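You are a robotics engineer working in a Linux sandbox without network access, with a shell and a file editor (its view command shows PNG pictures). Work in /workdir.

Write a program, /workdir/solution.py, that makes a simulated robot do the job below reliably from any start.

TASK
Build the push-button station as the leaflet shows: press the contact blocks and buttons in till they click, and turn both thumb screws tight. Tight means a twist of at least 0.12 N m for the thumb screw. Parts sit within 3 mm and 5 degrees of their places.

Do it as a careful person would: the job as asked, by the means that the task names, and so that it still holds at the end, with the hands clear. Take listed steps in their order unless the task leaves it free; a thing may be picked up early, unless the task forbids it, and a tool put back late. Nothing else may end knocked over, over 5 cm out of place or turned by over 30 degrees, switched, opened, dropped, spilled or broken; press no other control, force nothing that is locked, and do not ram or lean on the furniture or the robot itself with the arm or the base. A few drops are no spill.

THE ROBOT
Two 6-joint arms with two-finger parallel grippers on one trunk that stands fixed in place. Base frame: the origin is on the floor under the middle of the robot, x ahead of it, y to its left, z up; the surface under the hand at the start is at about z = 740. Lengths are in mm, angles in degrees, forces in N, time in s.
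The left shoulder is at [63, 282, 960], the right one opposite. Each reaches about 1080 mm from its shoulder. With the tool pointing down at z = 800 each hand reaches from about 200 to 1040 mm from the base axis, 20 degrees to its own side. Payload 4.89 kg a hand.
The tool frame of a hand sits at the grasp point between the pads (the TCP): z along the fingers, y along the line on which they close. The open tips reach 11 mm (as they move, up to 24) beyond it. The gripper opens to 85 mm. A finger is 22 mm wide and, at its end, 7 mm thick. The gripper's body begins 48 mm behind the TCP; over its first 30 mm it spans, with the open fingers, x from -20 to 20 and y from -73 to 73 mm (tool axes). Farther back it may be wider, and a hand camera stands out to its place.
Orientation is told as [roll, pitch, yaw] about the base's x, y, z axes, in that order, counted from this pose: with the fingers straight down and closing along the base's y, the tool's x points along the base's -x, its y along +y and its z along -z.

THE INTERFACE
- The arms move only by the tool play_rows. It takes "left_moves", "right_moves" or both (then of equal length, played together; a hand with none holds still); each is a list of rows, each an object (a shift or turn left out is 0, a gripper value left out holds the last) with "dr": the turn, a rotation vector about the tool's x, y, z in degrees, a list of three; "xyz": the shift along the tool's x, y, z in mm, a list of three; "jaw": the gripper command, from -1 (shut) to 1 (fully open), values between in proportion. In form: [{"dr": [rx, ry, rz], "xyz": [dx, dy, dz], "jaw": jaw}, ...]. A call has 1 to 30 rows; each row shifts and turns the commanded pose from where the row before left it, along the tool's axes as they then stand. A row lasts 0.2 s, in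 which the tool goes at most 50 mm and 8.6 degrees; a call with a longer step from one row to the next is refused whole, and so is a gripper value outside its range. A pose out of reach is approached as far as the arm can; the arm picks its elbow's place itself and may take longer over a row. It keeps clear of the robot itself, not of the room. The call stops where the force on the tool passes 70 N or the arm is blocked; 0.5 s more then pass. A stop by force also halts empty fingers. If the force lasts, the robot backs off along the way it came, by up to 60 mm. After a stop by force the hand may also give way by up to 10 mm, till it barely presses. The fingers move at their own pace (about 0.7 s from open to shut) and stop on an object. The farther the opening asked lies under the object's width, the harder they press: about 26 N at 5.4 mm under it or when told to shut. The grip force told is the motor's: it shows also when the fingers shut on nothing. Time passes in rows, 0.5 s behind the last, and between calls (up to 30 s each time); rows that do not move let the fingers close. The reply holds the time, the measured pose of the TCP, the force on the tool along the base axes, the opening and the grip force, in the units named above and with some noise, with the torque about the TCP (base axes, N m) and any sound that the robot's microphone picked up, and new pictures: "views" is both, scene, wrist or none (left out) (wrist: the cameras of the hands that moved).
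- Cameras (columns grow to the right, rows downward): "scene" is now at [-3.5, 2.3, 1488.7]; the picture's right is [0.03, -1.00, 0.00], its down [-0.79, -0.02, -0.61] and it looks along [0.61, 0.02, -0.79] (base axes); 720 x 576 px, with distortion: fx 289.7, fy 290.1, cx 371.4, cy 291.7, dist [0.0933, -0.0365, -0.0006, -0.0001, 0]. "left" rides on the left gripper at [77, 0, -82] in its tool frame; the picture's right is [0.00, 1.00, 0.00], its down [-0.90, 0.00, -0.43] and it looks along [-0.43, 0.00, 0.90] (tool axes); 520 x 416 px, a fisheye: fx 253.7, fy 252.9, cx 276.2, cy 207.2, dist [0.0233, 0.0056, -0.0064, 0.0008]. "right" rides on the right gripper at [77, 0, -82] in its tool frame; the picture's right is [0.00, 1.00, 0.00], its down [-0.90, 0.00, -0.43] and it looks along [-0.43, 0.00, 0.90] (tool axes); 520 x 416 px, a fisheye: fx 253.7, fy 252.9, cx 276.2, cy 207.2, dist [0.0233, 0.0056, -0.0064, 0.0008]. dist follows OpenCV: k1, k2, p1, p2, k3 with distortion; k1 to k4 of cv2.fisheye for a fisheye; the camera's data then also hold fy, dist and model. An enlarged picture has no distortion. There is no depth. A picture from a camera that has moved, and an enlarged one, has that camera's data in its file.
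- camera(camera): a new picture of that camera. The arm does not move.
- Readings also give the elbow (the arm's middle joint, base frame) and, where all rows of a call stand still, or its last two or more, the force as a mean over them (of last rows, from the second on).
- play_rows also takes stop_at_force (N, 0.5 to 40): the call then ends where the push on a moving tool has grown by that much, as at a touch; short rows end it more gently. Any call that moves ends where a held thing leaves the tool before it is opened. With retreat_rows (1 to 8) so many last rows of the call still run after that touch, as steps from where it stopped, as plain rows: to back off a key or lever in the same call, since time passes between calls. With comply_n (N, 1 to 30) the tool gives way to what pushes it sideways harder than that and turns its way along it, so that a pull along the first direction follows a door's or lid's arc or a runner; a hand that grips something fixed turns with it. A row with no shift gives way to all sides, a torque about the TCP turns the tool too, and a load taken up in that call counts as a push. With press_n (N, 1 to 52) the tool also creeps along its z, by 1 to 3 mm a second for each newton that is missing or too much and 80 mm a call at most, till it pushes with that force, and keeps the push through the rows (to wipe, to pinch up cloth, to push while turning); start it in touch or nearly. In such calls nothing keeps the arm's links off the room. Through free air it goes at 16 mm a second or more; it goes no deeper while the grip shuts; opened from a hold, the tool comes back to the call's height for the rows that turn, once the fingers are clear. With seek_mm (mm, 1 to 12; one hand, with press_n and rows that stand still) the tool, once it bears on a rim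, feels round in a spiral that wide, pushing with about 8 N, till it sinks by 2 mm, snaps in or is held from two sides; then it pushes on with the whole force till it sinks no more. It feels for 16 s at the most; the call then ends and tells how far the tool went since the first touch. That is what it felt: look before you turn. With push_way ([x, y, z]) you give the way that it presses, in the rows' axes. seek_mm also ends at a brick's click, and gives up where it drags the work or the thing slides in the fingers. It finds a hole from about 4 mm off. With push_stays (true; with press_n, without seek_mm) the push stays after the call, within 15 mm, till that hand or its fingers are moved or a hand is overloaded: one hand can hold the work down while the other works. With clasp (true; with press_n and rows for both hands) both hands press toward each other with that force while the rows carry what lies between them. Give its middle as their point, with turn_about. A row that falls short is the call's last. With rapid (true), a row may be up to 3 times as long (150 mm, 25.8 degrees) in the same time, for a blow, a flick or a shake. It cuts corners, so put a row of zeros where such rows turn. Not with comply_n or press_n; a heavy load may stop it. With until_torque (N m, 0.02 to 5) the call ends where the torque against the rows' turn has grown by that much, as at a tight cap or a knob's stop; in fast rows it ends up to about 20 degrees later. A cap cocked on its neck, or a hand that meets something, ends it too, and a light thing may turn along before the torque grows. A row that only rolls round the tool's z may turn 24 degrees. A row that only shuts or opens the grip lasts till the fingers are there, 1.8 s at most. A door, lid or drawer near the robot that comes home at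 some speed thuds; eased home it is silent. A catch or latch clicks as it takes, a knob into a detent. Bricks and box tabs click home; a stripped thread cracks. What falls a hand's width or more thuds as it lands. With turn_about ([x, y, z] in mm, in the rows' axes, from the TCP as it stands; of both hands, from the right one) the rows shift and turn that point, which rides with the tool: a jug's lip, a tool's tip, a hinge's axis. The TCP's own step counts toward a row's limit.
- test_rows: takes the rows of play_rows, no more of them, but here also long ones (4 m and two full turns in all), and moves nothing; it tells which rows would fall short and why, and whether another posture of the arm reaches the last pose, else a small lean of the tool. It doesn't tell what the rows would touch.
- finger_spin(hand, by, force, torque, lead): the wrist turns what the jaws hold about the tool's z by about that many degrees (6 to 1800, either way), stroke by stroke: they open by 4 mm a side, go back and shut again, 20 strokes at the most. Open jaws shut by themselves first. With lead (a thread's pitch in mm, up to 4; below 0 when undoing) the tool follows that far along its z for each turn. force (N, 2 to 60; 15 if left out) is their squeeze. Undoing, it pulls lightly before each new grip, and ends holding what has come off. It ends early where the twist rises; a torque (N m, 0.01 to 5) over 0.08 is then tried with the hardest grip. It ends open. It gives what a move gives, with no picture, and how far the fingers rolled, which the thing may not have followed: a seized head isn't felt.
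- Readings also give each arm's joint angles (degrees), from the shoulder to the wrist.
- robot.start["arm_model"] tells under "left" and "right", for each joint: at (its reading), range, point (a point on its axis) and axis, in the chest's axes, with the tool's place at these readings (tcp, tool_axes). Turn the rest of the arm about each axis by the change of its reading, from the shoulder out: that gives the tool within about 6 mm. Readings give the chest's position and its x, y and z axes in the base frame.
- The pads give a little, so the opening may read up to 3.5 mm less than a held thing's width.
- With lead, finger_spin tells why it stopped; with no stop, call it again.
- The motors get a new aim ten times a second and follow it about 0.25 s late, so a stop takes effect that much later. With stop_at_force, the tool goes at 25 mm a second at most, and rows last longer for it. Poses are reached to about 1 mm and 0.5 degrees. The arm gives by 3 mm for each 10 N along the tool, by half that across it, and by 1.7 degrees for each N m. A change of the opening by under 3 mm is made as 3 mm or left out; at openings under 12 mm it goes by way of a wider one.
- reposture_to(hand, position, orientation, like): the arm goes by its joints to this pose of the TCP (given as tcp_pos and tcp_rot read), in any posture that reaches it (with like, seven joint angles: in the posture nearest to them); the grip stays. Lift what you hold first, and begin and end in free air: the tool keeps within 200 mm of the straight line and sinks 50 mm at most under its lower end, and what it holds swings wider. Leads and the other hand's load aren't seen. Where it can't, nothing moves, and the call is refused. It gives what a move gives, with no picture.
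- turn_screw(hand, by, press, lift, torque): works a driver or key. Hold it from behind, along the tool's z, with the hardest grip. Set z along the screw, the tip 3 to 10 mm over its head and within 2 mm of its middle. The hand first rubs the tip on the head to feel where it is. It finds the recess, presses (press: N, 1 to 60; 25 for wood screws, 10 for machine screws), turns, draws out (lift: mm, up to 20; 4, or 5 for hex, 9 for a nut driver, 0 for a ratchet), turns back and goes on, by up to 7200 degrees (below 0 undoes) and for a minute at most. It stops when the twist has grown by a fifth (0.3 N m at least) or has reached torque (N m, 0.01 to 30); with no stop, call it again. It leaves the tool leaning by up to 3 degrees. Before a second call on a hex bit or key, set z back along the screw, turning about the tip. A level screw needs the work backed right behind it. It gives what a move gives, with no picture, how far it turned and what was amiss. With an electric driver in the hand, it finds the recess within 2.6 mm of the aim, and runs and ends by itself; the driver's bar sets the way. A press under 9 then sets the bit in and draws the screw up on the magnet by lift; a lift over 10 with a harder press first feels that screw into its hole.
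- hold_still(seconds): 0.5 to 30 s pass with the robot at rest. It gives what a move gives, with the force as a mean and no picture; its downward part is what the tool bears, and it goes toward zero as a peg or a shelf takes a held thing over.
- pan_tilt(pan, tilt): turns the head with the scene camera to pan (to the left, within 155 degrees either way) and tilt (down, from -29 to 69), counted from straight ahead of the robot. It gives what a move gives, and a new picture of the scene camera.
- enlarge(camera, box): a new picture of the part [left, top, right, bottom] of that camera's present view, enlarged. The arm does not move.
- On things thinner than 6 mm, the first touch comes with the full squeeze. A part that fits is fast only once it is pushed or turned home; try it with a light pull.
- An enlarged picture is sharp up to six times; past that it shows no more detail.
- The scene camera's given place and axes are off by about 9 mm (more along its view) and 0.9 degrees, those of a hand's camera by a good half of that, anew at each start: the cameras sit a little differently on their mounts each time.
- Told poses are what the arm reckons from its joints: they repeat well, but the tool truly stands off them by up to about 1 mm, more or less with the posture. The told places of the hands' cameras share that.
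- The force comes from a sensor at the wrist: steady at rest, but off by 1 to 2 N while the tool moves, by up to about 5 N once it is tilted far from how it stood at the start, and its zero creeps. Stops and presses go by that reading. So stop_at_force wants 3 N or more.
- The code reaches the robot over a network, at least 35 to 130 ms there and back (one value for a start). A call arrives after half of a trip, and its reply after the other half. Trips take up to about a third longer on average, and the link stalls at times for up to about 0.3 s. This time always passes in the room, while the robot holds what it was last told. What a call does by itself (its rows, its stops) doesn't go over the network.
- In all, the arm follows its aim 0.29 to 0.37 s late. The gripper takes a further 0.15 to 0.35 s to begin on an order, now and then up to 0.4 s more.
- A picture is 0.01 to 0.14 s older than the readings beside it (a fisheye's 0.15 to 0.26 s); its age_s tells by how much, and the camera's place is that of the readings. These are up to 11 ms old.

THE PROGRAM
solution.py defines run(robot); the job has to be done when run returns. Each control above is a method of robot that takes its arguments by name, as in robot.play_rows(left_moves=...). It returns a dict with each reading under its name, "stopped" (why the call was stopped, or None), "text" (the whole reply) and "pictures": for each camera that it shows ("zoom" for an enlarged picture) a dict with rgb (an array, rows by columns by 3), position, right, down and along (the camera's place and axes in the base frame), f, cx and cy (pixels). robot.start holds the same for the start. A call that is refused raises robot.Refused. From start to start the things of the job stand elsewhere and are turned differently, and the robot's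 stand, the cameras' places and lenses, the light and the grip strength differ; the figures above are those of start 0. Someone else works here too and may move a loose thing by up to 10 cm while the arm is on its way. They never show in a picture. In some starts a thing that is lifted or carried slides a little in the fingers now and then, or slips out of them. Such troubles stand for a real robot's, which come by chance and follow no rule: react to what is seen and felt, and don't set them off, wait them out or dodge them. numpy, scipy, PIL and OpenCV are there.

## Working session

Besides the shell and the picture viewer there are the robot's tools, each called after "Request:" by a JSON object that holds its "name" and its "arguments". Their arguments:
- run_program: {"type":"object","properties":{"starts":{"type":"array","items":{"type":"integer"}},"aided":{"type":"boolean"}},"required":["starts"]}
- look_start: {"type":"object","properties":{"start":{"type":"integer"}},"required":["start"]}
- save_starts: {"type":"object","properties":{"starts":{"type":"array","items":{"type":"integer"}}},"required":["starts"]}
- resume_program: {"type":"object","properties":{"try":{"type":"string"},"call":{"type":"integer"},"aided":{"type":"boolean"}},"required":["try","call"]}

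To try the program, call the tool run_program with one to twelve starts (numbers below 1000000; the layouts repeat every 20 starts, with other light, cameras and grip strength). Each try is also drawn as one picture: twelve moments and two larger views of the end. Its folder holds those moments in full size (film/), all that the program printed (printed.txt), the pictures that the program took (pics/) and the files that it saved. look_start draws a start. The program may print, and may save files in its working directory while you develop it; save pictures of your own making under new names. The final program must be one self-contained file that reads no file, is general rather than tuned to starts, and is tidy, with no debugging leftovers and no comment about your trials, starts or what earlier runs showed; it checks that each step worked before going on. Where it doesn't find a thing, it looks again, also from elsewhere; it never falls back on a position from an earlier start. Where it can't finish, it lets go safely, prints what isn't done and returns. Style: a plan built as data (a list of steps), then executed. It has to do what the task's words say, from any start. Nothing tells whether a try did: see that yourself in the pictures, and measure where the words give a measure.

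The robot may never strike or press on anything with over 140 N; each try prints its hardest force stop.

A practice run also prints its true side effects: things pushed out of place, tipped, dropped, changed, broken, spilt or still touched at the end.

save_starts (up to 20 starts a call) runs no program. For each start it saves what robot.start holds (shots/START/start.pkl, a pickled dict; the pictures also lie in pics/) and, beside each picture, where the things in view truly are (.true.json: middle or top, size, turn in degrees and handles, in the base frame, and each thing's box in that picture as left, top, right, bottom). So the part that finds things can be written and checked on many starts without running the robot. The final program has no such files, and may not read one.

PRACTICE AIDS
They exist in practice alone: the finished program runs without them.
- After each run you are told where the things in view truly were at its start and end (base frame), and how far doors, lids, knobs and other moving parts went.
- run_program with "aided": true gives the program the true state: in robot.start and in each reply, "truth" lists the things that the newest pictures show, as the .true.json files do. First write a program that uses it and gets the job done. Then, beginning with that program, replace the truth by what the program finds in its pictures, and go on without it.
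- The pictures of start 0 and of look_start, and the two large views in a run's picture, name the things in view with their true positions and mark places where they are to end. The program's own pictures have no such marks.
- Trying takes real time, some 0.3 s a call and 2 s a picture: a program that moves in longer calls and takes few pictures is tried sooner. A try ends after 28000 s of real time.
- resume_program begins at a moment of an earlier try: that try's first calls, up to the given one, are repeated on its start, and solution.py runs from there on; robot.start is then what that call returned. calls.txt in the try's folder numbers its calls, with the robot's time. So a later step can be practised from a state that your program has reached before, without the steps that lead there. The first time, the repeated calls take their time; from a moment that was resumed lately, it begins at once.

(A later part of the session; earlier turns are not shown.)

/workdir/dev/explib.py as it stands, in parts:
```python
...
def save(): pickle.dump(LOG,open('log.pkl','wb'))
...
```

View /workdir/pics/m.png

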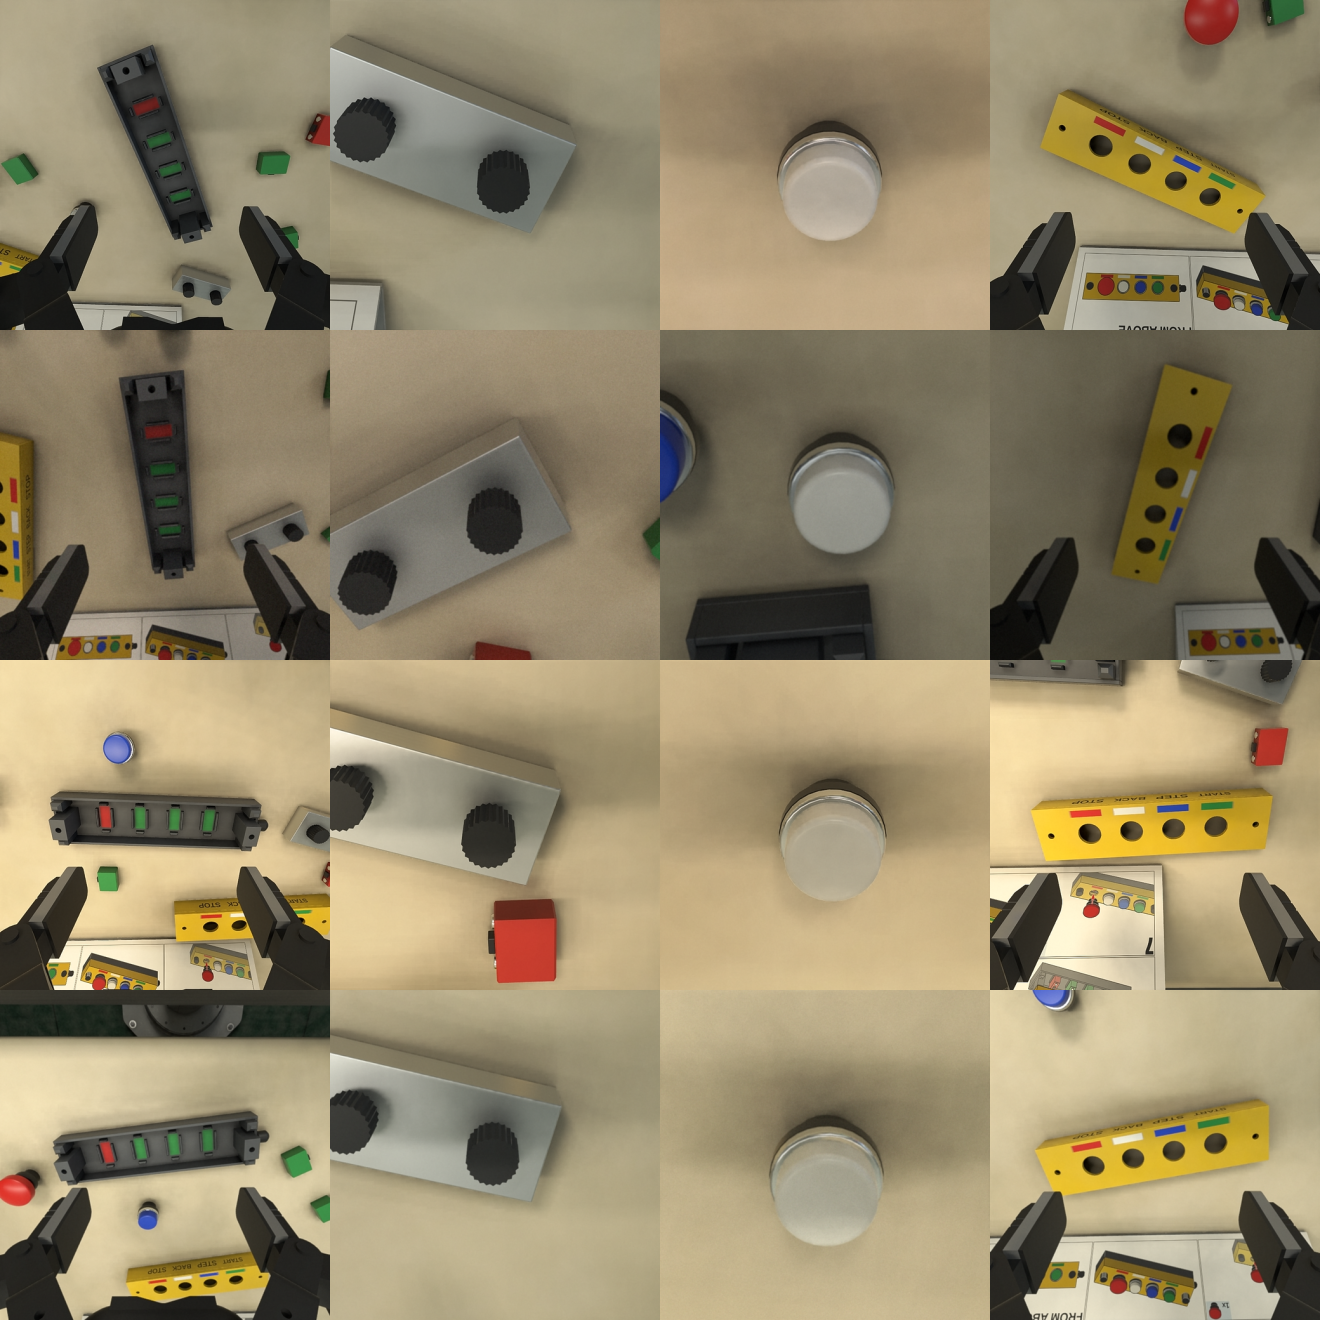

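```bash
cd /workdir; cat > dev/p1_vision.py <<'EOF'
"""Builds the push-button station: contact blocks, lid, thumb screws, buttons.

The scene camera finds the parts, a hand camera measures them by fitting their outlines, and every
part is lined up in a picture that shows it together with its place. Units: mm, degrees, N.
"""
import itertools
from collections import namedtuple

import cv2
import numpy as np
from scipy import ndimage
from scipy.optimize import least_squares
from scipy.spatial import ConvexHull, cKDTree
from scipy.spatial.transform import Rotation

# ---------------------------------------------------------------- geometry

TABLE = 740.0
X, Y, Z = np.eye(3)
FINGERS_DOWN = np.diag([-1.0, 1.0, -1.0])


def turn(vector):
    return Rotation.from_rotvec(np.array(vector, float), degrees=True).as_matrix()


def turn_of(matrix):
    return Rotation.from_matrix(matrix).as_rotvec(degrees=True)


def wrap(angle, period=360.0):
    return (angle + period / 2) % period - period / 2


def bearing(vector):
    return float(np.degrees(np.arctan2(vector[1], vector[0])))


def length(vector):
    return float(np.linalg.norm(vector))


class Pose:
    """A place p and axes R (columns). pose @ other chains poses; pose(points) maps points."""

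    def __init__(self, p=(0, 0, 0), R=None):
        self.p = np.array(p, float)
        self.R = np.eye(3) if R is None else np.array(R, float)

    def __call__(self, points):
        return np.asarray(points, float) @ self.R.T + self.p

    def __matmul__(self, other):
        return Pose(self(other.p), self.R @ other.R)

    def inverse(self):
        return Pose(-self.R.T @ self.p, self.R.T)

    def shifted(self, by):
        return Pose(self.p + by, self.R)

    @property
    def yaw(self):
        """Heading of the pose, read from its y axis, which stays level in all poses used here."""
        return float(wrap(bearing(self.R[:, 1]) - 90))


def level(x, y, z, yaw=0.0):
    return Pose((x, y, z), turn(Z * yaw))


def tool_axes(yaw, tilt=0.0):
    """Fingers down, then tilted about their closing line (above 0 lifts the camera) and turned."""
    return turn(Z * yaw) @ turn(Y * tilt) @ FINGERS_DOWN


# ---------------------------------------------------------------- shapes

class Solid:
    """A convex piece of a shape. With a colour its outline is looked for; if it hides, it covers others."""

    def __init__(self, colour, points, hides=True, planes=None, bore=False):
        self.colour, self.points, self.bore = colour, np.array(points, float), bore
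        self.flat = planes is None and np.linalg.matrix_rank(self.points - self.points[0], tol=1e-6) < 3
        self.hides = hides and not self.flat and not bore
        if planes is None and not self.flat:
            planes = np.unique(ConvexHull(self.points).equations.round(5), axis=0)
        self.planes = planes

    def at(self, pose):
        planes = None
        if not self.flat:
            normals = self.planes[:, :3] @ pose.R.T
            planes = np.column_stack([normals, self.planes[:, 3] - normals @ pose.p])
        return Solid(self.colour, pose(self.points), self.hides, planes, self.bore)

    def crossed(self, eye, points, grown, beyond):
        """Which of the sight lines from eye to the points (or on beyond them) pass through the solid."""
        start = self.planes[:, :3] @ eye + self.planes[:, 3] - grown
        rate = (points - eye) @ self.planes[:, :3].T
        when = -start / np.where(np.abs(rate) < 1e-9, 1e-9, rate)
        enter = np.where(rate < 0, when, 0).max(axis=1)
        leave = np.where(rate >= 0, when, np.inf if beyond else 1).min(axis=1)
        return enter < (leave if beyond else np.minimum(leave, 1))


def box(xs, ys, zs):
    return list(itertools.product(xs, ys, zs))


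def both(half, middle=0.0):
    return middle - half, middle + half


def drum(*rings, x=0.0, sides=36):
    """Corner points of an upright round body, given as rings of (diameter, height)."""
    angles = np.linspace(0, 2 * np.pi, sides, endpoint=False)
    return [(x + d / 2 * np.cos(a), d / 2 * np.sin(a), z) for d, z in rings for a in angles]


def placed(shape, pose):
    return [solid.at(pose) for solid in shape]


# ---------------------------------------------------------------- pictures

TABLE_TINT = np.array([1.0, 0.9, 0.72])
EDGE_MIX = {"green": (-1, 1, 0), "red": (1, -1, 0), "blue": (-1, 0, 1), "yellow": (0, 1, -1),
            "grey": (-1, 0, 0.8), "white": (-1, 0, 1), "black": (-0.4, -0.4, -0.2)}


def ramp(values, low, high):
    return np.clip((values - low) / (high - low), 0, 1).astype(np.float32)


def sample(image, uv):
    uv = np.asarray(uv)
    return ndimage.map_coordinates(image, [uv[..., 1], uv[..., 0]], order=1, mode="nearest")


def table_tint(rgb):
    """The colour of the table top in a picture that shows much of it."""
    pixels = cv2.blur(rgb, (5, 5))[::3, ::3].reshape(-1, 3).astype(float) + 1
    ratios = pixels / pixels[:, :1]
    near = (np.abs(ratios - TABLE_TINT).max(axis=1) < 0.14) & (pixels[:, 1] > 0.4 * np.median(pixels[:, 1]))
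    return np.median(ratios[near], axis=0) if near.mean() > 0.03 else TABLE_TINT


class View:
    """An enlarged picture (no distortion) with its camera's pose: x right, y down, z along."""

    def __init__(self, picture, camera, tint, hand=None):
        self.camera, self.hand = camera, hand
        self.f, self.centre = picture["f"], np.array([picture["cx"], picture["cy"]])
        self.rgb = (picture["rgb"] * (TABLE_TINT / tint)).astype(np.float32)
        self.size = np.array(self.rgb.shape[1::-1])
        soft = cv2.GaussianBlur(self.rgb, (0, 0), 1.2) / TABLE_TINT.astype(np.float32)
        r, g, b = np.log(soft + 4).transpose(2, 0, 1)
        plain = (np.abs(r - g) < 0.08) & (np.abs(b - g) < 0.1) & (g > np.percentile(g, 80) - 0.9)
        self.light = float(np.exp(np.median(g[plain]) if plain.mean() > 0.02 else np.percentile(g, 85)))
        shade = g - np.log(self.light)
        self.maps = {"green": ramp(g - np.maximum(r, b - 0.15), 0.22, 0.42),
                     "red": ramp(r - g, 0.45, 0.75),
                     "blue": ramp(b - np.maximum(r, g), 0.45, 0.7),
                     "yellow": ramp(np.minimum(r, g) - b, 0.3, 0.6) * (1 - ramp(g - r, 0.15, 0.35))}
        neutral = 1 - np.max(list(self.maps.values()), axis=0)
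        self.maps["black"] = neutral * ramp(-shade, 0.6, 1.0)
        self.maps["grey"] = np.maximum(neutral * ramp(b - r, 0.07, 0.19), self.maps["black"])
        self.maps["white"] = self.maps["grey"] * ramp(shade, -0.7, -0.4)
        self.maps["table"] = neutral - self.maps["grey"]
        self.edges = {}

    def edge_image(self, colour):
        if colour not in self.edges:
            mixed = self.rgb @ np.array(EDGE_MIX[colour], np.float32) / self.light
            self.edges[colour] = cv2.GaussianBlur(mixed, (0, 0), 1.0)
        return self.edges[colour]

    def project(self, points, camera=None):
        camera = camera or self.camera
        local = (np.asarray(points, float) - camera.p) @ camera.R
        return self.centre + self.f * local[..., :2] / np.maximum(local[..., 2:], 1.0)

    def on_level(self, uv, z):
        offset = (np.asarray(uv, float) - self.centre) / self.f
        rays = np.concatenate([offset, np.ones_like(offset[..., :1])], axis=-1) @ self.camera.R.T
        return self.camera.p + rays * (z - self.camera.p[2]) / np.minimum(rays[..., 2:], -0.05)

    def scale(self, point):
        """Pixels to the mm at that point."""
        return self.f / max(float((point - self.camera.p) @ self.camera.R[:, 2]), 1.0)

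    def shows(self, uv, margin=0):
        return ((uv >= margin) & (uv <= self.size - 1 - margin)).all(axis=-1)


Outline = namedtuple("Outline", "points normals colours pieces")


def rim(view, solid, spacing):
    """Points along a solid's outline in the picture, with the outward direction at each."""
    if solid.bore:
        lower, upper = np.split(solid.points, 2)
        outward = upper - upper.mean(axis=0)
        corners = np.where((np.sum(outward * (view.camera.p - upper), axis=1) > 0)[:, None], upper, lower)
    else:
        order = cv2.convexHull(view.project(solid.points).astype(np.float32), returnPoints=False).ravel()
        corners = solid.points[order]
    uv = view.project(corners)
    sides = np.roll(uv, -1, axis=0) - uv
    spans = np.linalg.norm(sides, axis=1) + 1e-9
    ends = np.cumsum(spans)
    count = int(np.clip(ends[-1] / spacing, 12, 400))
    along = (np.arange(count) + 0.5) * ends[-1] / count
    k = np.searchsorted(ends, along)
    share = 1 - (ends[k] - along) / spans[k]
    points = corners[k] + (np.roll(corners, -1, axis=0) - corners)[k] * share[:, None]
    normals = sides[k][:, ::-1] * [1, -1] / spans[k][:, None]
    normals *= np.sign(np.sum(normals * (view.project(points) - uv.mean(axis=0))))
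    return points, normals


def outline(view, shape, covers=(), spacing=6.0):
    """The visible stretches of a placed shape's outlines."""
    eye, found = view.camera.p, []
    for index, solid in enumerate(shape):
        if solid.colour is None:
            continue
        points, normals = rim(view, solid, spacing)
        seen = view.shows(view.project(points), 3)
        for other in shape:
            if other is solid or other.flat or other.bore or not seen.any():
                continue
            if other.colour == solid.colour and not (solid.flat or solid.bore):
                seen &= ~other.crossed(eye, points, 0.1, True)
            elif other.hides:
                seen &= ~other.crossed(eye, points, -0.15, False)
        for other in covers:
            if other.hides and seen.any():
                seen &= ~other.crossed(eye, points, 0.0, False)
        found.append((points[seen], normals[seen], np.full(seen.sum(), solid.colour), np.full(seen.sum(), index)))
    return Outline(*(np.concatenate(column) for column in zip(*found)))


def find_edges(view, line, reach):
    """For each outline point the nearby place where its colour ends, and how clear that edge is."""
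    uv = view.project(line.points)
    steps = np.arange(-int(reach) - 2, int(reach) + 3)
    across = line.normals[:, ::-1] * [1, -1]
    probes = (uv[:, None, None] + line.normals[:, None, None] * steps[None, :, None, None]
              + across[:, None, None] * np.array([-2.0, 0.0, 2.0])[None, None, :, None])
    profile = np.zeros(probes.shape[:2])
    for colour in set(line.colours):
        chosen = line.colours == colour
        profile[chosen] = sample(view.edge_image(colour), probes[chosen]).mean(axis=2)
    drop = profile[:, :-2] - profile[:, 2:]
    steps = steps[1:-1]
    peak = (drop[:, 1:-1] >= drop[:, :-2]) & (drop[:, 1:-1] >= drop[:, 2:])
    merit = np.where(peak, drop[:, 1:-1], 0) * np.exp(-0.5 * (steps[1:-1] / reach) ** 2)
    best, rows = merit.argmax(axis=1) + 1, np.arange(len(uv))
    left, top, right = drop[rows, best - 1], drop[rows, best], drop[rows, best + 1]
    shift = steps[best] + np.clip(0.5 * (right - left) / np.maximum(2 * top - left - right, 1e-6), -0.5, 0.5)
    return uv + line.normals * shift[:, None], ramp(top, 0.006, 0.03) * (merit.max(axis=1, initial=0) > 0)


def nudged(pose, change, axes):
    """The pose after a shift (first three) and a turn about its own origin (last three) along these axes."""
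    return Pose(pose.p + axes @ change[:3], turn(axes @ change[3:]) @ pose.R)


ON_TABLE = (10, 10, 0, 0, 0, 20)
ON_LEVEL = (10, 10, 1, 0, 0, 20)


def fit(view, shape, pose, free=ON_TABLE, axes=np.eye(3), covers=(), reach=3.0):
    """Moves a shape till its outline lies on the picture's edges.

    free tells how far it is expected to shift along and turn about the axes (0: not at all).
    Returns the pose and the share of the outline that lies on an edge.
    """
    free = np.array(free, float)
    loose, change, share = free > 0, np.zeros(6), 0.0
    scale = view.scale(pose.p)
    for span in np.maximum(np.array([1, 1, 0.6, 0.35, 0.2, 0.1]) * reach * scale, 3):
        now = nudged(pose, change, axes)
        line = outline(view, placed(shape, now), covers)
        if len(line.points) < 10:
            return pose, 0.0
        edges, clear = find_edges(view, line, span)
        local = now.inverse()(line.points)

        def misses(trial):
            return np.sum((view.project(nudged(pose, trial, axes)(local)) - edges) * line.normals, axis=1)

        for _ in range(4):
            miss = misses(change)
            slopes = np.column_stack([(misses(change + 0.01 * unit) - miss) / 0.01 for unit in np.eye(6)[loose]])
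            weight = clear / (1 + (miss / max(0.25 * span, 0.7)) ** 2) ** 2 * 0.25
            normal = slopes.T @ (slopes * weight[:, None]) + np.diag(free[loose] ** -2)
            change[loose] -= np.linalg.solve(normal, slopes.T @ (weight * miss) + change[loose] / free[loose] ** 2)
        share = float(np.mean(clear * (np.abs(misses(change)) < max(1.3, 0.25 * scale))))
    return nudged(pose, change, axes), share


def contrast(view, line, shifts, depth):
    """How much of its colour lies just inside each outline point and not just outside, for each shift."""
    uv = view.project(line.points[None] + np.asarray(shifts)[:, None])
    result = np.zeros(uv.shape[:2], np.float32)
    for colour in set(line.colours):
        chosen = line.colours == colour
        for sign in (-1, 1):
            at = np.clip(np.rint(uv[:, chosen] + sign * depth * line.normals[chosen]), 0, view.size - 1).astype(int)
            result[:, chosen] -= sign * view.maps[colour][at[..., 1], at[..., 0]]
    return result


def search(view, shape, poses, radius, covers=(), step=1.5):
    """The best match among these poses, each shifted over the table by up to radius: (score, pose)."""
    ticks = np.arange(-int(radius / step), int(radius / step) + 1) * step
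    shifts = np.array([(x, y, 0) for x in ticks for y in ticks if np.hypot(x, y) <= radius])
    best = (-1.0, poses[0])
    for pose in poses:
        scale = view.scale(pose.p)
        line = outline(view, placed(shape, pose), covers, spacing=2.5 * scale)
        if len(line.points) >= 10:
            scores = np.mean([contrast(view, line, shifts, max(k * step * scale, k)).mean(axis=1) for k in (1, 2)], axis=0)
            if scores.max() > best[0]:
                best = (float(scores.max()), pose.shifted(shifts[scores.argmax()]))
    return best
EOF
cat > dev/devutil.py <<'EOF'
import sys, pickle, numpy as np, cv2
sys.path.insert(0,'/workdir/dev')
from PIL import Image
from p1_vision import *
def campose(p):
    A=np.column_stack([p['right'],p['down'],p['along']]); U,_,V=np.linalg.svd(A)
    return Pose(p['position'],U@V)
def draw(view, shapes, covers=(), size=None):
    im=np.clip(view.rgb*170/view.light,0,255).astype(np.uint8).copy()
    for sh in shapes:
        l=outline(view,sh,covers,spacing=4)
        for u,v in view.project(l.points): cv2.circle(im,(int(round(u)),int(round(v))),1,(255,0,255),-1)
    return im if size is None else cv2.resize(im,(size,int(size*im.shape[0]/im.shape[1])),interpolation=cv2.INTER_AREA)
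def sheet(ims,cols,out='/workdir/pics/m.png'):
    h=max(i.shape[0] for i in ims); w=max(i.shape[1] for i in ims)
    W=np.zeros((h*((len(ims)+cols-1)//cols),w*cols,3),np.uint8)
    for k,i in enumerate(ims): W[k//cols*h:k//cols*h+i.shape[0],k%cols*w:k%cols*w+i.shape[1]]=i
    Image.fromarray(W).save(out)
EOF
cat > dev/measure1.py <<'EOF'
from devutil import *
# triangulate hand-picked points in run 004 (left camera, start 0), with camera correction
L=pickle.load(open('/workdir/runs/004_start0/log.pkl','rb'))
V=[View(e['pic'],campose(e['pic']),TABLE_TINT) for e in L]
for k,(v,e) in enumerate(zip(V,L)):
    t=Pose(*e['pose']); m=t.inverse()@v.camera
    print(k,v.f,v.centre,m.p.round(2),m.R[:,2].round(4))
EOF
cd dev; python3 measure1.py
```

```text
0 1219.5 [260.7 258.3] [ 77.37   1.61 -81.62] [-4.302e-01 -4.000e-04  9.027e-01]
1 1066.6 [263.  262.7] [ 77.19   1.2  -81.45] [-0.43    0.002   0.9028]
2 1060.0 [269.6 267.5] [ 76.99   1.41 -81.54] [-0.4298  0.0014  0.9029]
3 1229.7 [270.9 261. ] [ 76.83   1.43 -81.56] [-0.4289  0.0011  0.9034]
4 1061.1 [265.1 263. ] [ 77.19   1.5  -81.34] [-4.301e-01  4.000e-04  9.028e-01]
5 1216.7 [268.7 258.3] [ 75.19   0.4  -81.53] [-0.4305  0.001   0.9026]
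6 1057.9 [260.6 260.6] [ 75.44   0.44 -81.87] [-0.4316  0.0014  0.9021]
7 1056.8 [260.6 265.1] [ 78.19  -0.5  -81.94] [-4.297e-01  4.000e-04  9.030e-01]
8 1431.5 [255.1 266.6] [ 76.54   1.78 -81.58] [-0.4294  0.0015  0.9031]
9 1353.1 [258.1 263.5] [ 76.74   1.76 -81.87] [-4.295e-01  2.000e-04  9.031e-01]
10 1447.4 [264.2 258. ] [ 75.55  -0.23 -81.13] [-4.318e-01  3.000e-04  9.020e-01]
11 1537.5 [261.  254.8] [ 77.18   1.25 -81.72] [-0.4293  0.0018  0.9031]
12 849.3 [251.3 264.5] [ 76.93   1.78 -81.72] [-0.4302  0.001   0.9027]
13 1372.8 [261.2 269.5] [ 77.24   0.52 -81.3 ] [-0.4301  0.0019  0.9028]
```

```bash
cd /workdir/dev; cat > bundle.py <<'EOF'
from devutil import *
import p1_vision as pv
def rim_w(view, solid, spacing):
    """like rim but gives barycentric weights"""
    pts,nrm=pv.rim(view,solid,spacing)
    return pts,nrm
def bundle(views, cams, build, P0, free, spans, verbose=True, prior=None, pick=None):
    """build(P)-> placed shape (same topology); cams(P,k)->camera Pose"""
    P=dict(P0)
    for span_mm in spans:
        shape=build(P); obs=[]
        for k,v in enumerate(views):
            v.camera=cams(P,k)
            l=outline(v,shape,getattr(v,'covers',()))
            if len(l.points)<5: continue
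            sc=v.scale(l.points.mean(0))
            e,c=find_edges(v,l,max(3,span_mm*sc))
            # express every sample as a mix of two corner points
            W=[]
            for p,i in zip(l.points,l.pieces):
                Q=shape[i].points
                a=np.argsort(np.linalg.norm(Q-p,axis=1))[:12]
                best=None
                d=Q[a]-p; n=np.linalg.norm(d,axis=1)+1e-9; cs=(d/n[:,None])@(d/n[:,None]).T
                i1,i2=np.unravel_index(cs.argmin(),cs.shape)
                W.append((i,a[i1],a[i2],n[i1]/(n[i1]+n[i2])))
            obs.append((k,l,e,c,W,sc))
        offs=np.cumsum([0]+[len(s.points) for s in shape])
        idx=[(np.array([offs[w[0]]+w[1] for w in W]),np.array([offs[w[0]]+w[2] for w in W]),np.array([w[3] for w in W])) for _,_,_,_,W,_ in obs]
        def res(x,split=False):
            Q=dict(P); Q.update(zip(free,x))
            allp=np.vstack([s.points for s in build(Q)]); out=[]
            for (k,l,e,c,W,sc),(a,b,t) in zip(obs,idx):
                pts=allp[a]*(1-t[:,None])+allp[b]*t[:,None]
                out.append(np.sum((views[k].project(pts,cams(Q,k))-e)*l.normals,1)/sc*np.sqrt(c))
            if split: return out
            out.append(np.array([(Q[n]-P0[n])*(prior or {}).get(n,0.02) for n in free]))
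            return np.concatenate(out)
        r=least_squares(res,[P[n] for n in free],loss='cauchy',f_scale=max(0.08,span_mm*0.2),diff_step=None,max_nfev=8,x_scale=1.0)
        P.update(zip(free,r.x))
        if verbose: print(span_mm,'med',[round(float(np.median(np.abs(o))),2) for o in res(r.x,True)])
    for k,v in enumerate(views): v.camera=cams(P,k)
    return P
MOUNT=Pose((77,0,-82),np.array([[0,1,0],[-.9028,0,-.43],[-.43,0,.9028]]).T)
U,_,Vt=np.linalg.svd(MOUNT.R); MOUNT.R=U@Vt
def corr(P,pre='c'): return Pose([P[pre+'x'],P[pre+'y'],P[pre+'z']],turn([P[pre+'a'],P[pre+'b'],P[pre+'c']]))
EOF
cat > measure2.py <<'EOF'
from bundle import *
L=pickle.load(open('/workdir/runs/004_start0/log.pkl','rb'))[:8]+[e for e in pickle.load(open('/workdir/runs/003_start0/log.pkl','rb')) if 'dist' not in e['pic']]
tint=table_tint(L[-1]['pic']['rgb']); print(tint)
V=[View(e['pic'],campose(e['pic']),tint) for e in L]
def base(P):
    s=[Solid('grey',box(both(P['L']),both(P['W']),(0,P['H'])),hides=False)]
    for sg in(-1,1):
        s.append(Solid(None,box(both(P['L']),(sg*P['W'],sg*(P['W']-2.5)),(0,P['H']))))
        s.append(Solid('grey',box((sg*P['b0'],sg*P['b1']),both(P['bw']),(3,P['bh']))))
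        s.append(Solid('black',drum((P['hd'],P['bh']+.01),x=sg*P['hx'])))
        for t in(-1,1): s.append(Solid('grey',box((sg*P['q0'],sg*P['q1']),(t*15.5,t*26),(3,P['qh']))+box((sg*(P['q0']+3),sg*(P['q1']-3)),(t*18.5,t*23),(P['qt'],))))
    s.append(Solid('grey',[(-x,y,z+P['gz']) for y,z,x in drum((15,115),(15,P['gl']-4),(9,P['gl']),sides=16)]))
    for k,c in enumerate(['green']*3+['red']):
        x=(k-1.5)*P['pitch']
        s.append(Solid(c,box(both(P['pw'],x),both(P['pl']),(P['pz'],))))
        for sg in(-1,1):
            s.append(Solid(None,box((x+sg*7.3,x+sg*10),both(12),(3,7))))
            s.append(Solid(None,box(both(5,x),(sg*16.3,sg*19),(3,7))))
    return placed(s,level(P['x'],P['y'],740+P['z'],P['yaw']))
u=np.array([np.cos(np.radians(98)),np.sin(np.radians(98))])*8.5
P0=dict(L=115,W=29,H=21,b0=95,b1=111,bw=12,bh=43.5,hd=6,hx=102,q0=101,q1=112,qh=26,qt=32,gz=11,gl=132,pitch=42,pw=6,pl=14,pz=3.1,x=569+u[0],y=43+u[1],z=0,yaw=98,cx=0,cy=0,cz=0,ca=0,cb=0,cc=0)
told=[campose(e['pic']) for e in L]; tcp=[Pose(*e['pose'])@MOUNT for e in L]
for name,src in (('told cam',told),('tcp',tcp)):
    cams=lambda P,k: src[k]@corr(P)
    P=bundle(V,cams,base,P0,['x','y','yaw','cx','cy','cz','ca','cb','cc'],[6,5,3,2])
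    P=bundle(V,cams,base,P,[k for k in P0 if k not in('z',)],[2,1,.6,.4])
    print(name,{k:round(float(v),2) for k,v in P.items()})
    if name=='told cam': sheet([draw(v,[base(P)],size=400) for v in V[:12]],4); pickle.dump(P,open('P_base.pkl','wb'))
EOF
time python3 measure2.py
```

```text
[1.         0.91351351 0.73099415]
6 med [0.92, 0.38, 0.26, 0.2, 0.36, 0.39, 0.5, 1.09, 0.29, 0.36, 0.46, 0.4, 0.25]
5 med [0.63, 0.35, 0.1, 0.26, 0.04, 0.16, 0.11, 0.26, 0.4, 0.19, 0.28, 0.21, 0.2]
3 med [0.66, 0.26, 0.09, 0.22, 0.06, 0.15, 0.11, 0.21, 0.44, 0.18, 0.27, 0.16, 0.22]
2 med [0.71, 0.22, 0.09, 0.19, 0.09, 0.15, 0.11, 0.19, 0.46, 0.17, 0.28, 0.14, 0.22]
2 med [0.48, 0.63, 0.09, 0.16, 0.09, 0.12, 0.13, 0.08, 0.19, 0.12, 0.24, 0.15, 0.14]
1 med [0.34, 0.83, 0.11, 0.13, 0.11, 0.16, 0.21, 0.07, 0.11, 0.1, 0.24, 0.16, 0.15]
0.6 med [0.13, 0.01, 0.06, 0.16, 0.07, 0.17, 0.15, 0.06, 0.07, 0.06, 0.2, 0.1, 0.13]
0.4 med [0.03, 0.0, 0.03, 0.4, 0.19, 0.08, 0.24, 0.02, 0.07, 0.07, 0.16, 0.08, 0.1]
told cam {'L': 115.0, 'W': 28.89, 'H': 22.75, 'b0': -249.96, 'b1': 110.94, 'bw': 11.93, 'bh': 43.9, 'hd': 5.5, 'hx': 102.3, 'q0': 94.77, 'q1': 113.09, 'qh': 27.68, 'qt': 34.91, 'gz': 11.0, 'gl': 132.0, 'pitch': 41.88, 'pw': 5.86, 'pl': 13.93, 'pz': 5.51, 'x': 566.94, 'y': 53.49, 'z': 0.0, 'yaw': 98.71, 'cx': -1.56, 'cy': 4.13, 'cz': -7.87, 'ca': -0.4, 'cb': 0.52, 'cc': -0.35}
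6 med [0.72, 0.42, 0.41, 0.17, 0.33, 0.73, 0.55, 1.28, 0.35, 0.53, 0.42, 0.38, 0.28]
5 med [0.59, 0.24, 0.12, 0.14, 0.08, 0.21, 0.12, 0.2, 0.15, 0.17, 0.15, 0.23, 0.16]
3 med [0.63, 0.18, 0.1, 0.14, 0.08, 0.21, 0.15, 0.18, 0.13, 0.15, 0.13, 0.19, 0.14]
2 med [0.66, 0.14, 0.09, 0.12, 0.08, 0.21, 0.16, 0.18, 0.13, 0.15, 0.14, 0.19, 0.14]
2 med [0.55, 0.36, 0.07, 0.06, 0.07, 0.16, 0.18, 0.1, 0.12, 0.11, 0.08, 0.15, 0.11]
1 med [0.57, 0.34, 0.07, 0.06, 0.06, 0.18, 0.15, 0.08, 0.09, 0.1, 0.09, 0.13, 0.09]
0.6 med [0.56, 0.25, 0.06, 0.04, 0.05, 0.16, 0.05, 0.07, 0.09, 0.1, 0.1, 0.15, 0.09]
0.4 med [0.0, 0.22, 0.05, 0.03, 0.06, 0.16, 0.03, 0.06, 0.08, 0.1, 0.11, 0.14, 0.09]
tcp {'L': 115.09, 'W': 29.05, 'H': 21.21, 'b0': 98.85, 'b1': 109.78, 'bw': 11.9, 'bh': 43.11, 'hd': 5.47, 'hx': 102.08, 'q0': 100.45, 'q1': 112.95, 'qh': 27.94, 'qt': 33.71, 'gz': 11.46, 'gl': 131.91, 'pitch': 42.05, 'pw': 5.98, 'pl': 13.99, 'pz': 4.07, 'x': 567.86, 'y': 51.8, 'z': 0.0, 'yaw': 98.42, 'cx': -2.11, 'cy': 4.58, 'cz': -6.5, 'ca': -0.19, 'cb': 0.61, 'cc': -0.1}
real	0m24.857s
user	0m31.121s
sys	0m0.486s
```

View /workdir/pics/m.png

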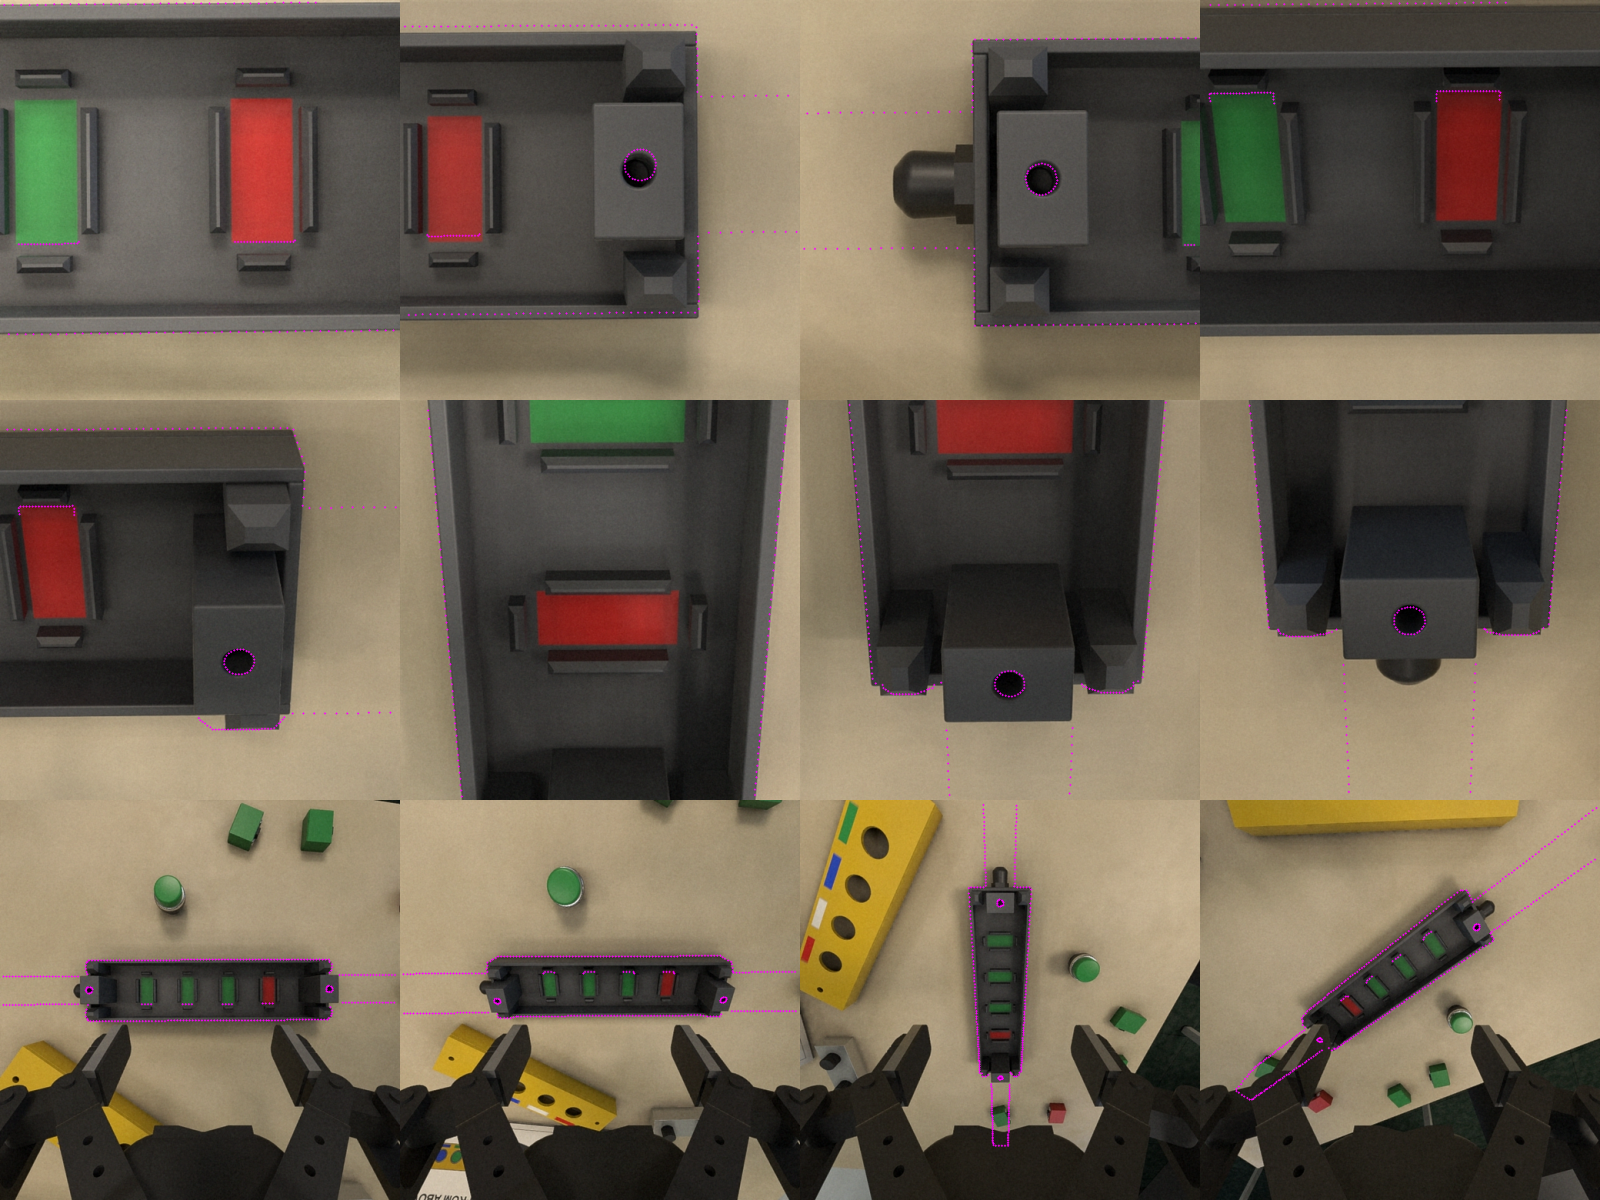

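```bash
cd /workdir/dev; python3 - <<'EOF'
s=open('measure2.py').read()
s=s[:s.index("for name,src in")]
s+='''
for k in range(len(L)):
    for a in 'xyzabc': P0[f'v{k}{a}']=0.
P0.update(cx=-2.1,cy=4.6,cz=-6.5,ca=-.19,cb=.61,cc=-.1,x=567.86,y=51.8,yaw=98.42,pz=4,q0=101,q1=112.5,qh=28,qt=33.7,hd=5.5,bh=43)
prior={f'v{k}{a}':(0.5 if a in 'xyz' else 2) for k in range(len(L)) for a in 'xyzabc'}
cams=lambda P,k: tcp[k]@corr(P,f'v{k}')@corr(P)
vk=[k for k in prior if k[-1] in 'xyz']
P=bundle(V,cams,base,P0,vk,[1.5,1],prior=prior)
P=bundle(V,cams,base,P,[k for k in P0 if k not in('z','b0','L') and k not in prior]+vk,[1,.6,.4],prior=prior)
print({k:round(float(v),2) for k,v in P.items() if k not in prior}); print(np.array([P[k] for k in vk]).reshape(-1,3).round(2).tolist())
sheet([draw(v,[base(P)],size=400) for v in V[:8]],4); pickle.dump(P,open('P_base.pkl','wb'))
'''
open('measure2.py','w').write(s)
EOF
python3 measure2.py
cat > measure3.py <<'EOF'
from bundle import *
C=dict(cx=-2.1,cy=4.6,cz=-6.5,ca=-.19,cb=.61,cc=-.1)
tint=np.array([1,0.9135,0.731])
def setup(L):
    V=[View(e['pic'],campose(e['pic']),tint) for e in L]; tcp=[Pose(*e['pose'])@MOUNT for e in L]
    vk={f'v{k}{a}':0. for k in range(len(L)) for a in 'xyzabc'}
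    return V,(lambda P,k: tcp[k]@corr(P,f'v{k}')@corr(P)),vk
def run(L,build,P0,fixed,spans0=[3,2]):
    V,cams,vk=setup(L); dims=[k for k in P0 if k not in fixed]
    P=dict(P0,**C,**vk); prior={k:.6 for k in vk}; prior.update({k:.1 for k in dims}); vv=[k for k in vk if k[-1] in 'xyz']
    P=bundle(V,cams,build,P,[k for k in('x','y','yaw') if k in P0],spans0,verbose=False)
    P=bundle(V,cams,build,P,dims+vv,[1.5,1,.6,.4],prior=prior,verbose=False)
    print({k:round(float(P[k]),2) for k in P0}, np.array([P[k] for k in vv]).reshape(-1,3).round(2).tolist())
    return [draw(v,[build(P)],size=400) for v in V]
L=pickle.load(open('/workdir/runs/005_start0/log.pkl','rb'))[:6]
def lid(P):
    s=[Solid('yellow',box(both(P['L']),both(P['W']),(0,P['H'])))]
    for k,c in enumerate(['green','blue','grey','red']):
        x=(k-1.5)*P['pitch']
        s.append(Solid(c,box(both(P['lw'],x),(P['l0'],P['l1']),(P['H']+.01,))))
        s.append(Solid('grey',drum((P['d'],P['H']-P['t']),(P['d'],P['H']),x=x),bore=True))
    for sg in(-1,1): s.append(Solid('grey',drum((P['ds'],P['H']-P['t']),(P['ds'],P['H']),x=sg*P['hx']),bore=True))
    s[0].hides=False
    return placed(s,level(P['x'],P['y'],740,P['yaw']))
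ims=run(L,lid,dict(L=115,W=29,H=26,pitch=42,lw=15,l0=-26,l1=-19,d=22.5,ds=6,t=3,hx=102,x=722,y=-23,yaw=63),['L'])
L4=pickle.load(open('/workdir/runs/004_start0/log.pkl','rb'))
def block(P):
    s=[Solid('green',box(both(7-P['c']),both(P['w']-P['c']),(0,))+box(both(7),both(P['w']),(P['c'],P['h']))),Solid('black',box(both(P['px']),both(P['py']),(P['h'],P['ph'])))]
    return placed(s,level(P['x'],P['y'],747,P['yaw'])@Pose((-14,0,0),turn(Y*90)))
ims+=run(L4[8:11],block,dict(c=1,w=16,h=25,px=3,py=4,ph=28,x=532,y=277,yaw=-151),[])
sheet(ims[:1]+ims[3:4]+ims[6:],5,'/workdir/pics/m2.png')
EOF
python3 measure3.py
```

```text
[1.         0.91351351 0.73099415]
1.5 med [0.03, 0.03, 0.03, 0.06, 0.06, 0.06, 0.04, 0.08, 0.08, 0.12, 0.11, 0.11, 0.17]
1 med [0.03, 0.03, 0.03, 0.06, 0.05, 0.05, 0.03, 0.04, 0.08, 0.11, 0.11, 0.11, 0.14]
1 med [0.03, 0.01, 0.02, 0.03, 0.03, 0.03, 0.01, 0.02, 0.08, 0.09, 0.1, 0.11, 0.1]
0.6 med [0.02, 0.01, 0.01, 0.02, 0.02, 0.02, 0.01, 0.02, 0.08, 0.08, 0.1, 0.11, 0.08]
0.4 med [0.02, 0.01, 0.01, 0.02, 0.02, 0.02, 0.01, 0.02, 0.08, 0.09, 0.1, 0.12, 0.09]
{'L': 115.0, 'W': 28.98, 'H': 21.58, 'b0': 95.0, 'b1': 109.86, 'bw': 11.94, 'bh': 43.26, 'hd': 5.75, 'hx': 101.98, 'q0': 100.48, 'q1': 112.72, 'qh': 28.86, 'qt': 33.95, 'gz': 11.95, 'gl': 131.77, 'pitch': 42.01, 'pw': 5.99, 'pl': 13.99, 'pz': 4.18, 'x': 567.97, 'y': 51.89, 'z': 0.0, 'yaw': 98.44, 'cx': -1.28, 'cy': 4.92, 'cz': -6.89, 'ca': -0.15, 'cb': 0.39, 'cc': -0.15}
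[[0.5, 0.57, -0.09], [-0.22, -0.43, 0.2], [-0.0, -0.09, 0.54], [-0.11, -0.12, 0.73], [-0.07, 0.05, 0.51], [-0.48, -0.18, 0.52], [-0.25, -1.03, -0.33], [-0.07, -0.18, -0.01], [0.23, -0.1, 0.37], [0.28, -0.02, 0.05], [-0.03, -0.02, 0.26], [0.09, -0.08, 0.02], [0.11, 0.04, 0.16]]
{'L': 115.0, 'W': 28.94, 'H': 25.63, 'pitch': 42.04, 'lw': 15.11, 'l0': -26.15, 'l1': -19.2, 'd': 22.9, 'ds': 6.25, 't': 3.64, 'hx': 102.08, 'x': 722.4, 'y': -22.69, 'yaw': 62.82} [[0.53, 0.7, 0.39], [-0.06, 0.05, -0.98], [0.04, -0.25, -0.27], [-0.28, -0.11, 0.02], [0.8, -0.36, -0.87], [-0.19, 0.08, -0.09]]
{'c': 1.21, 'w': 16.04, 'h': 24.98, 'px': 2.93, 'py': 3.9, 'ph': 28.02, 'x': 532.43, 'y': 276.63, 'yaw': -151.36} [[-0.01, -0.21, -0.87], [0.07, 0.06, -0.12], [-0.01, -0.16, 0.01]]
```

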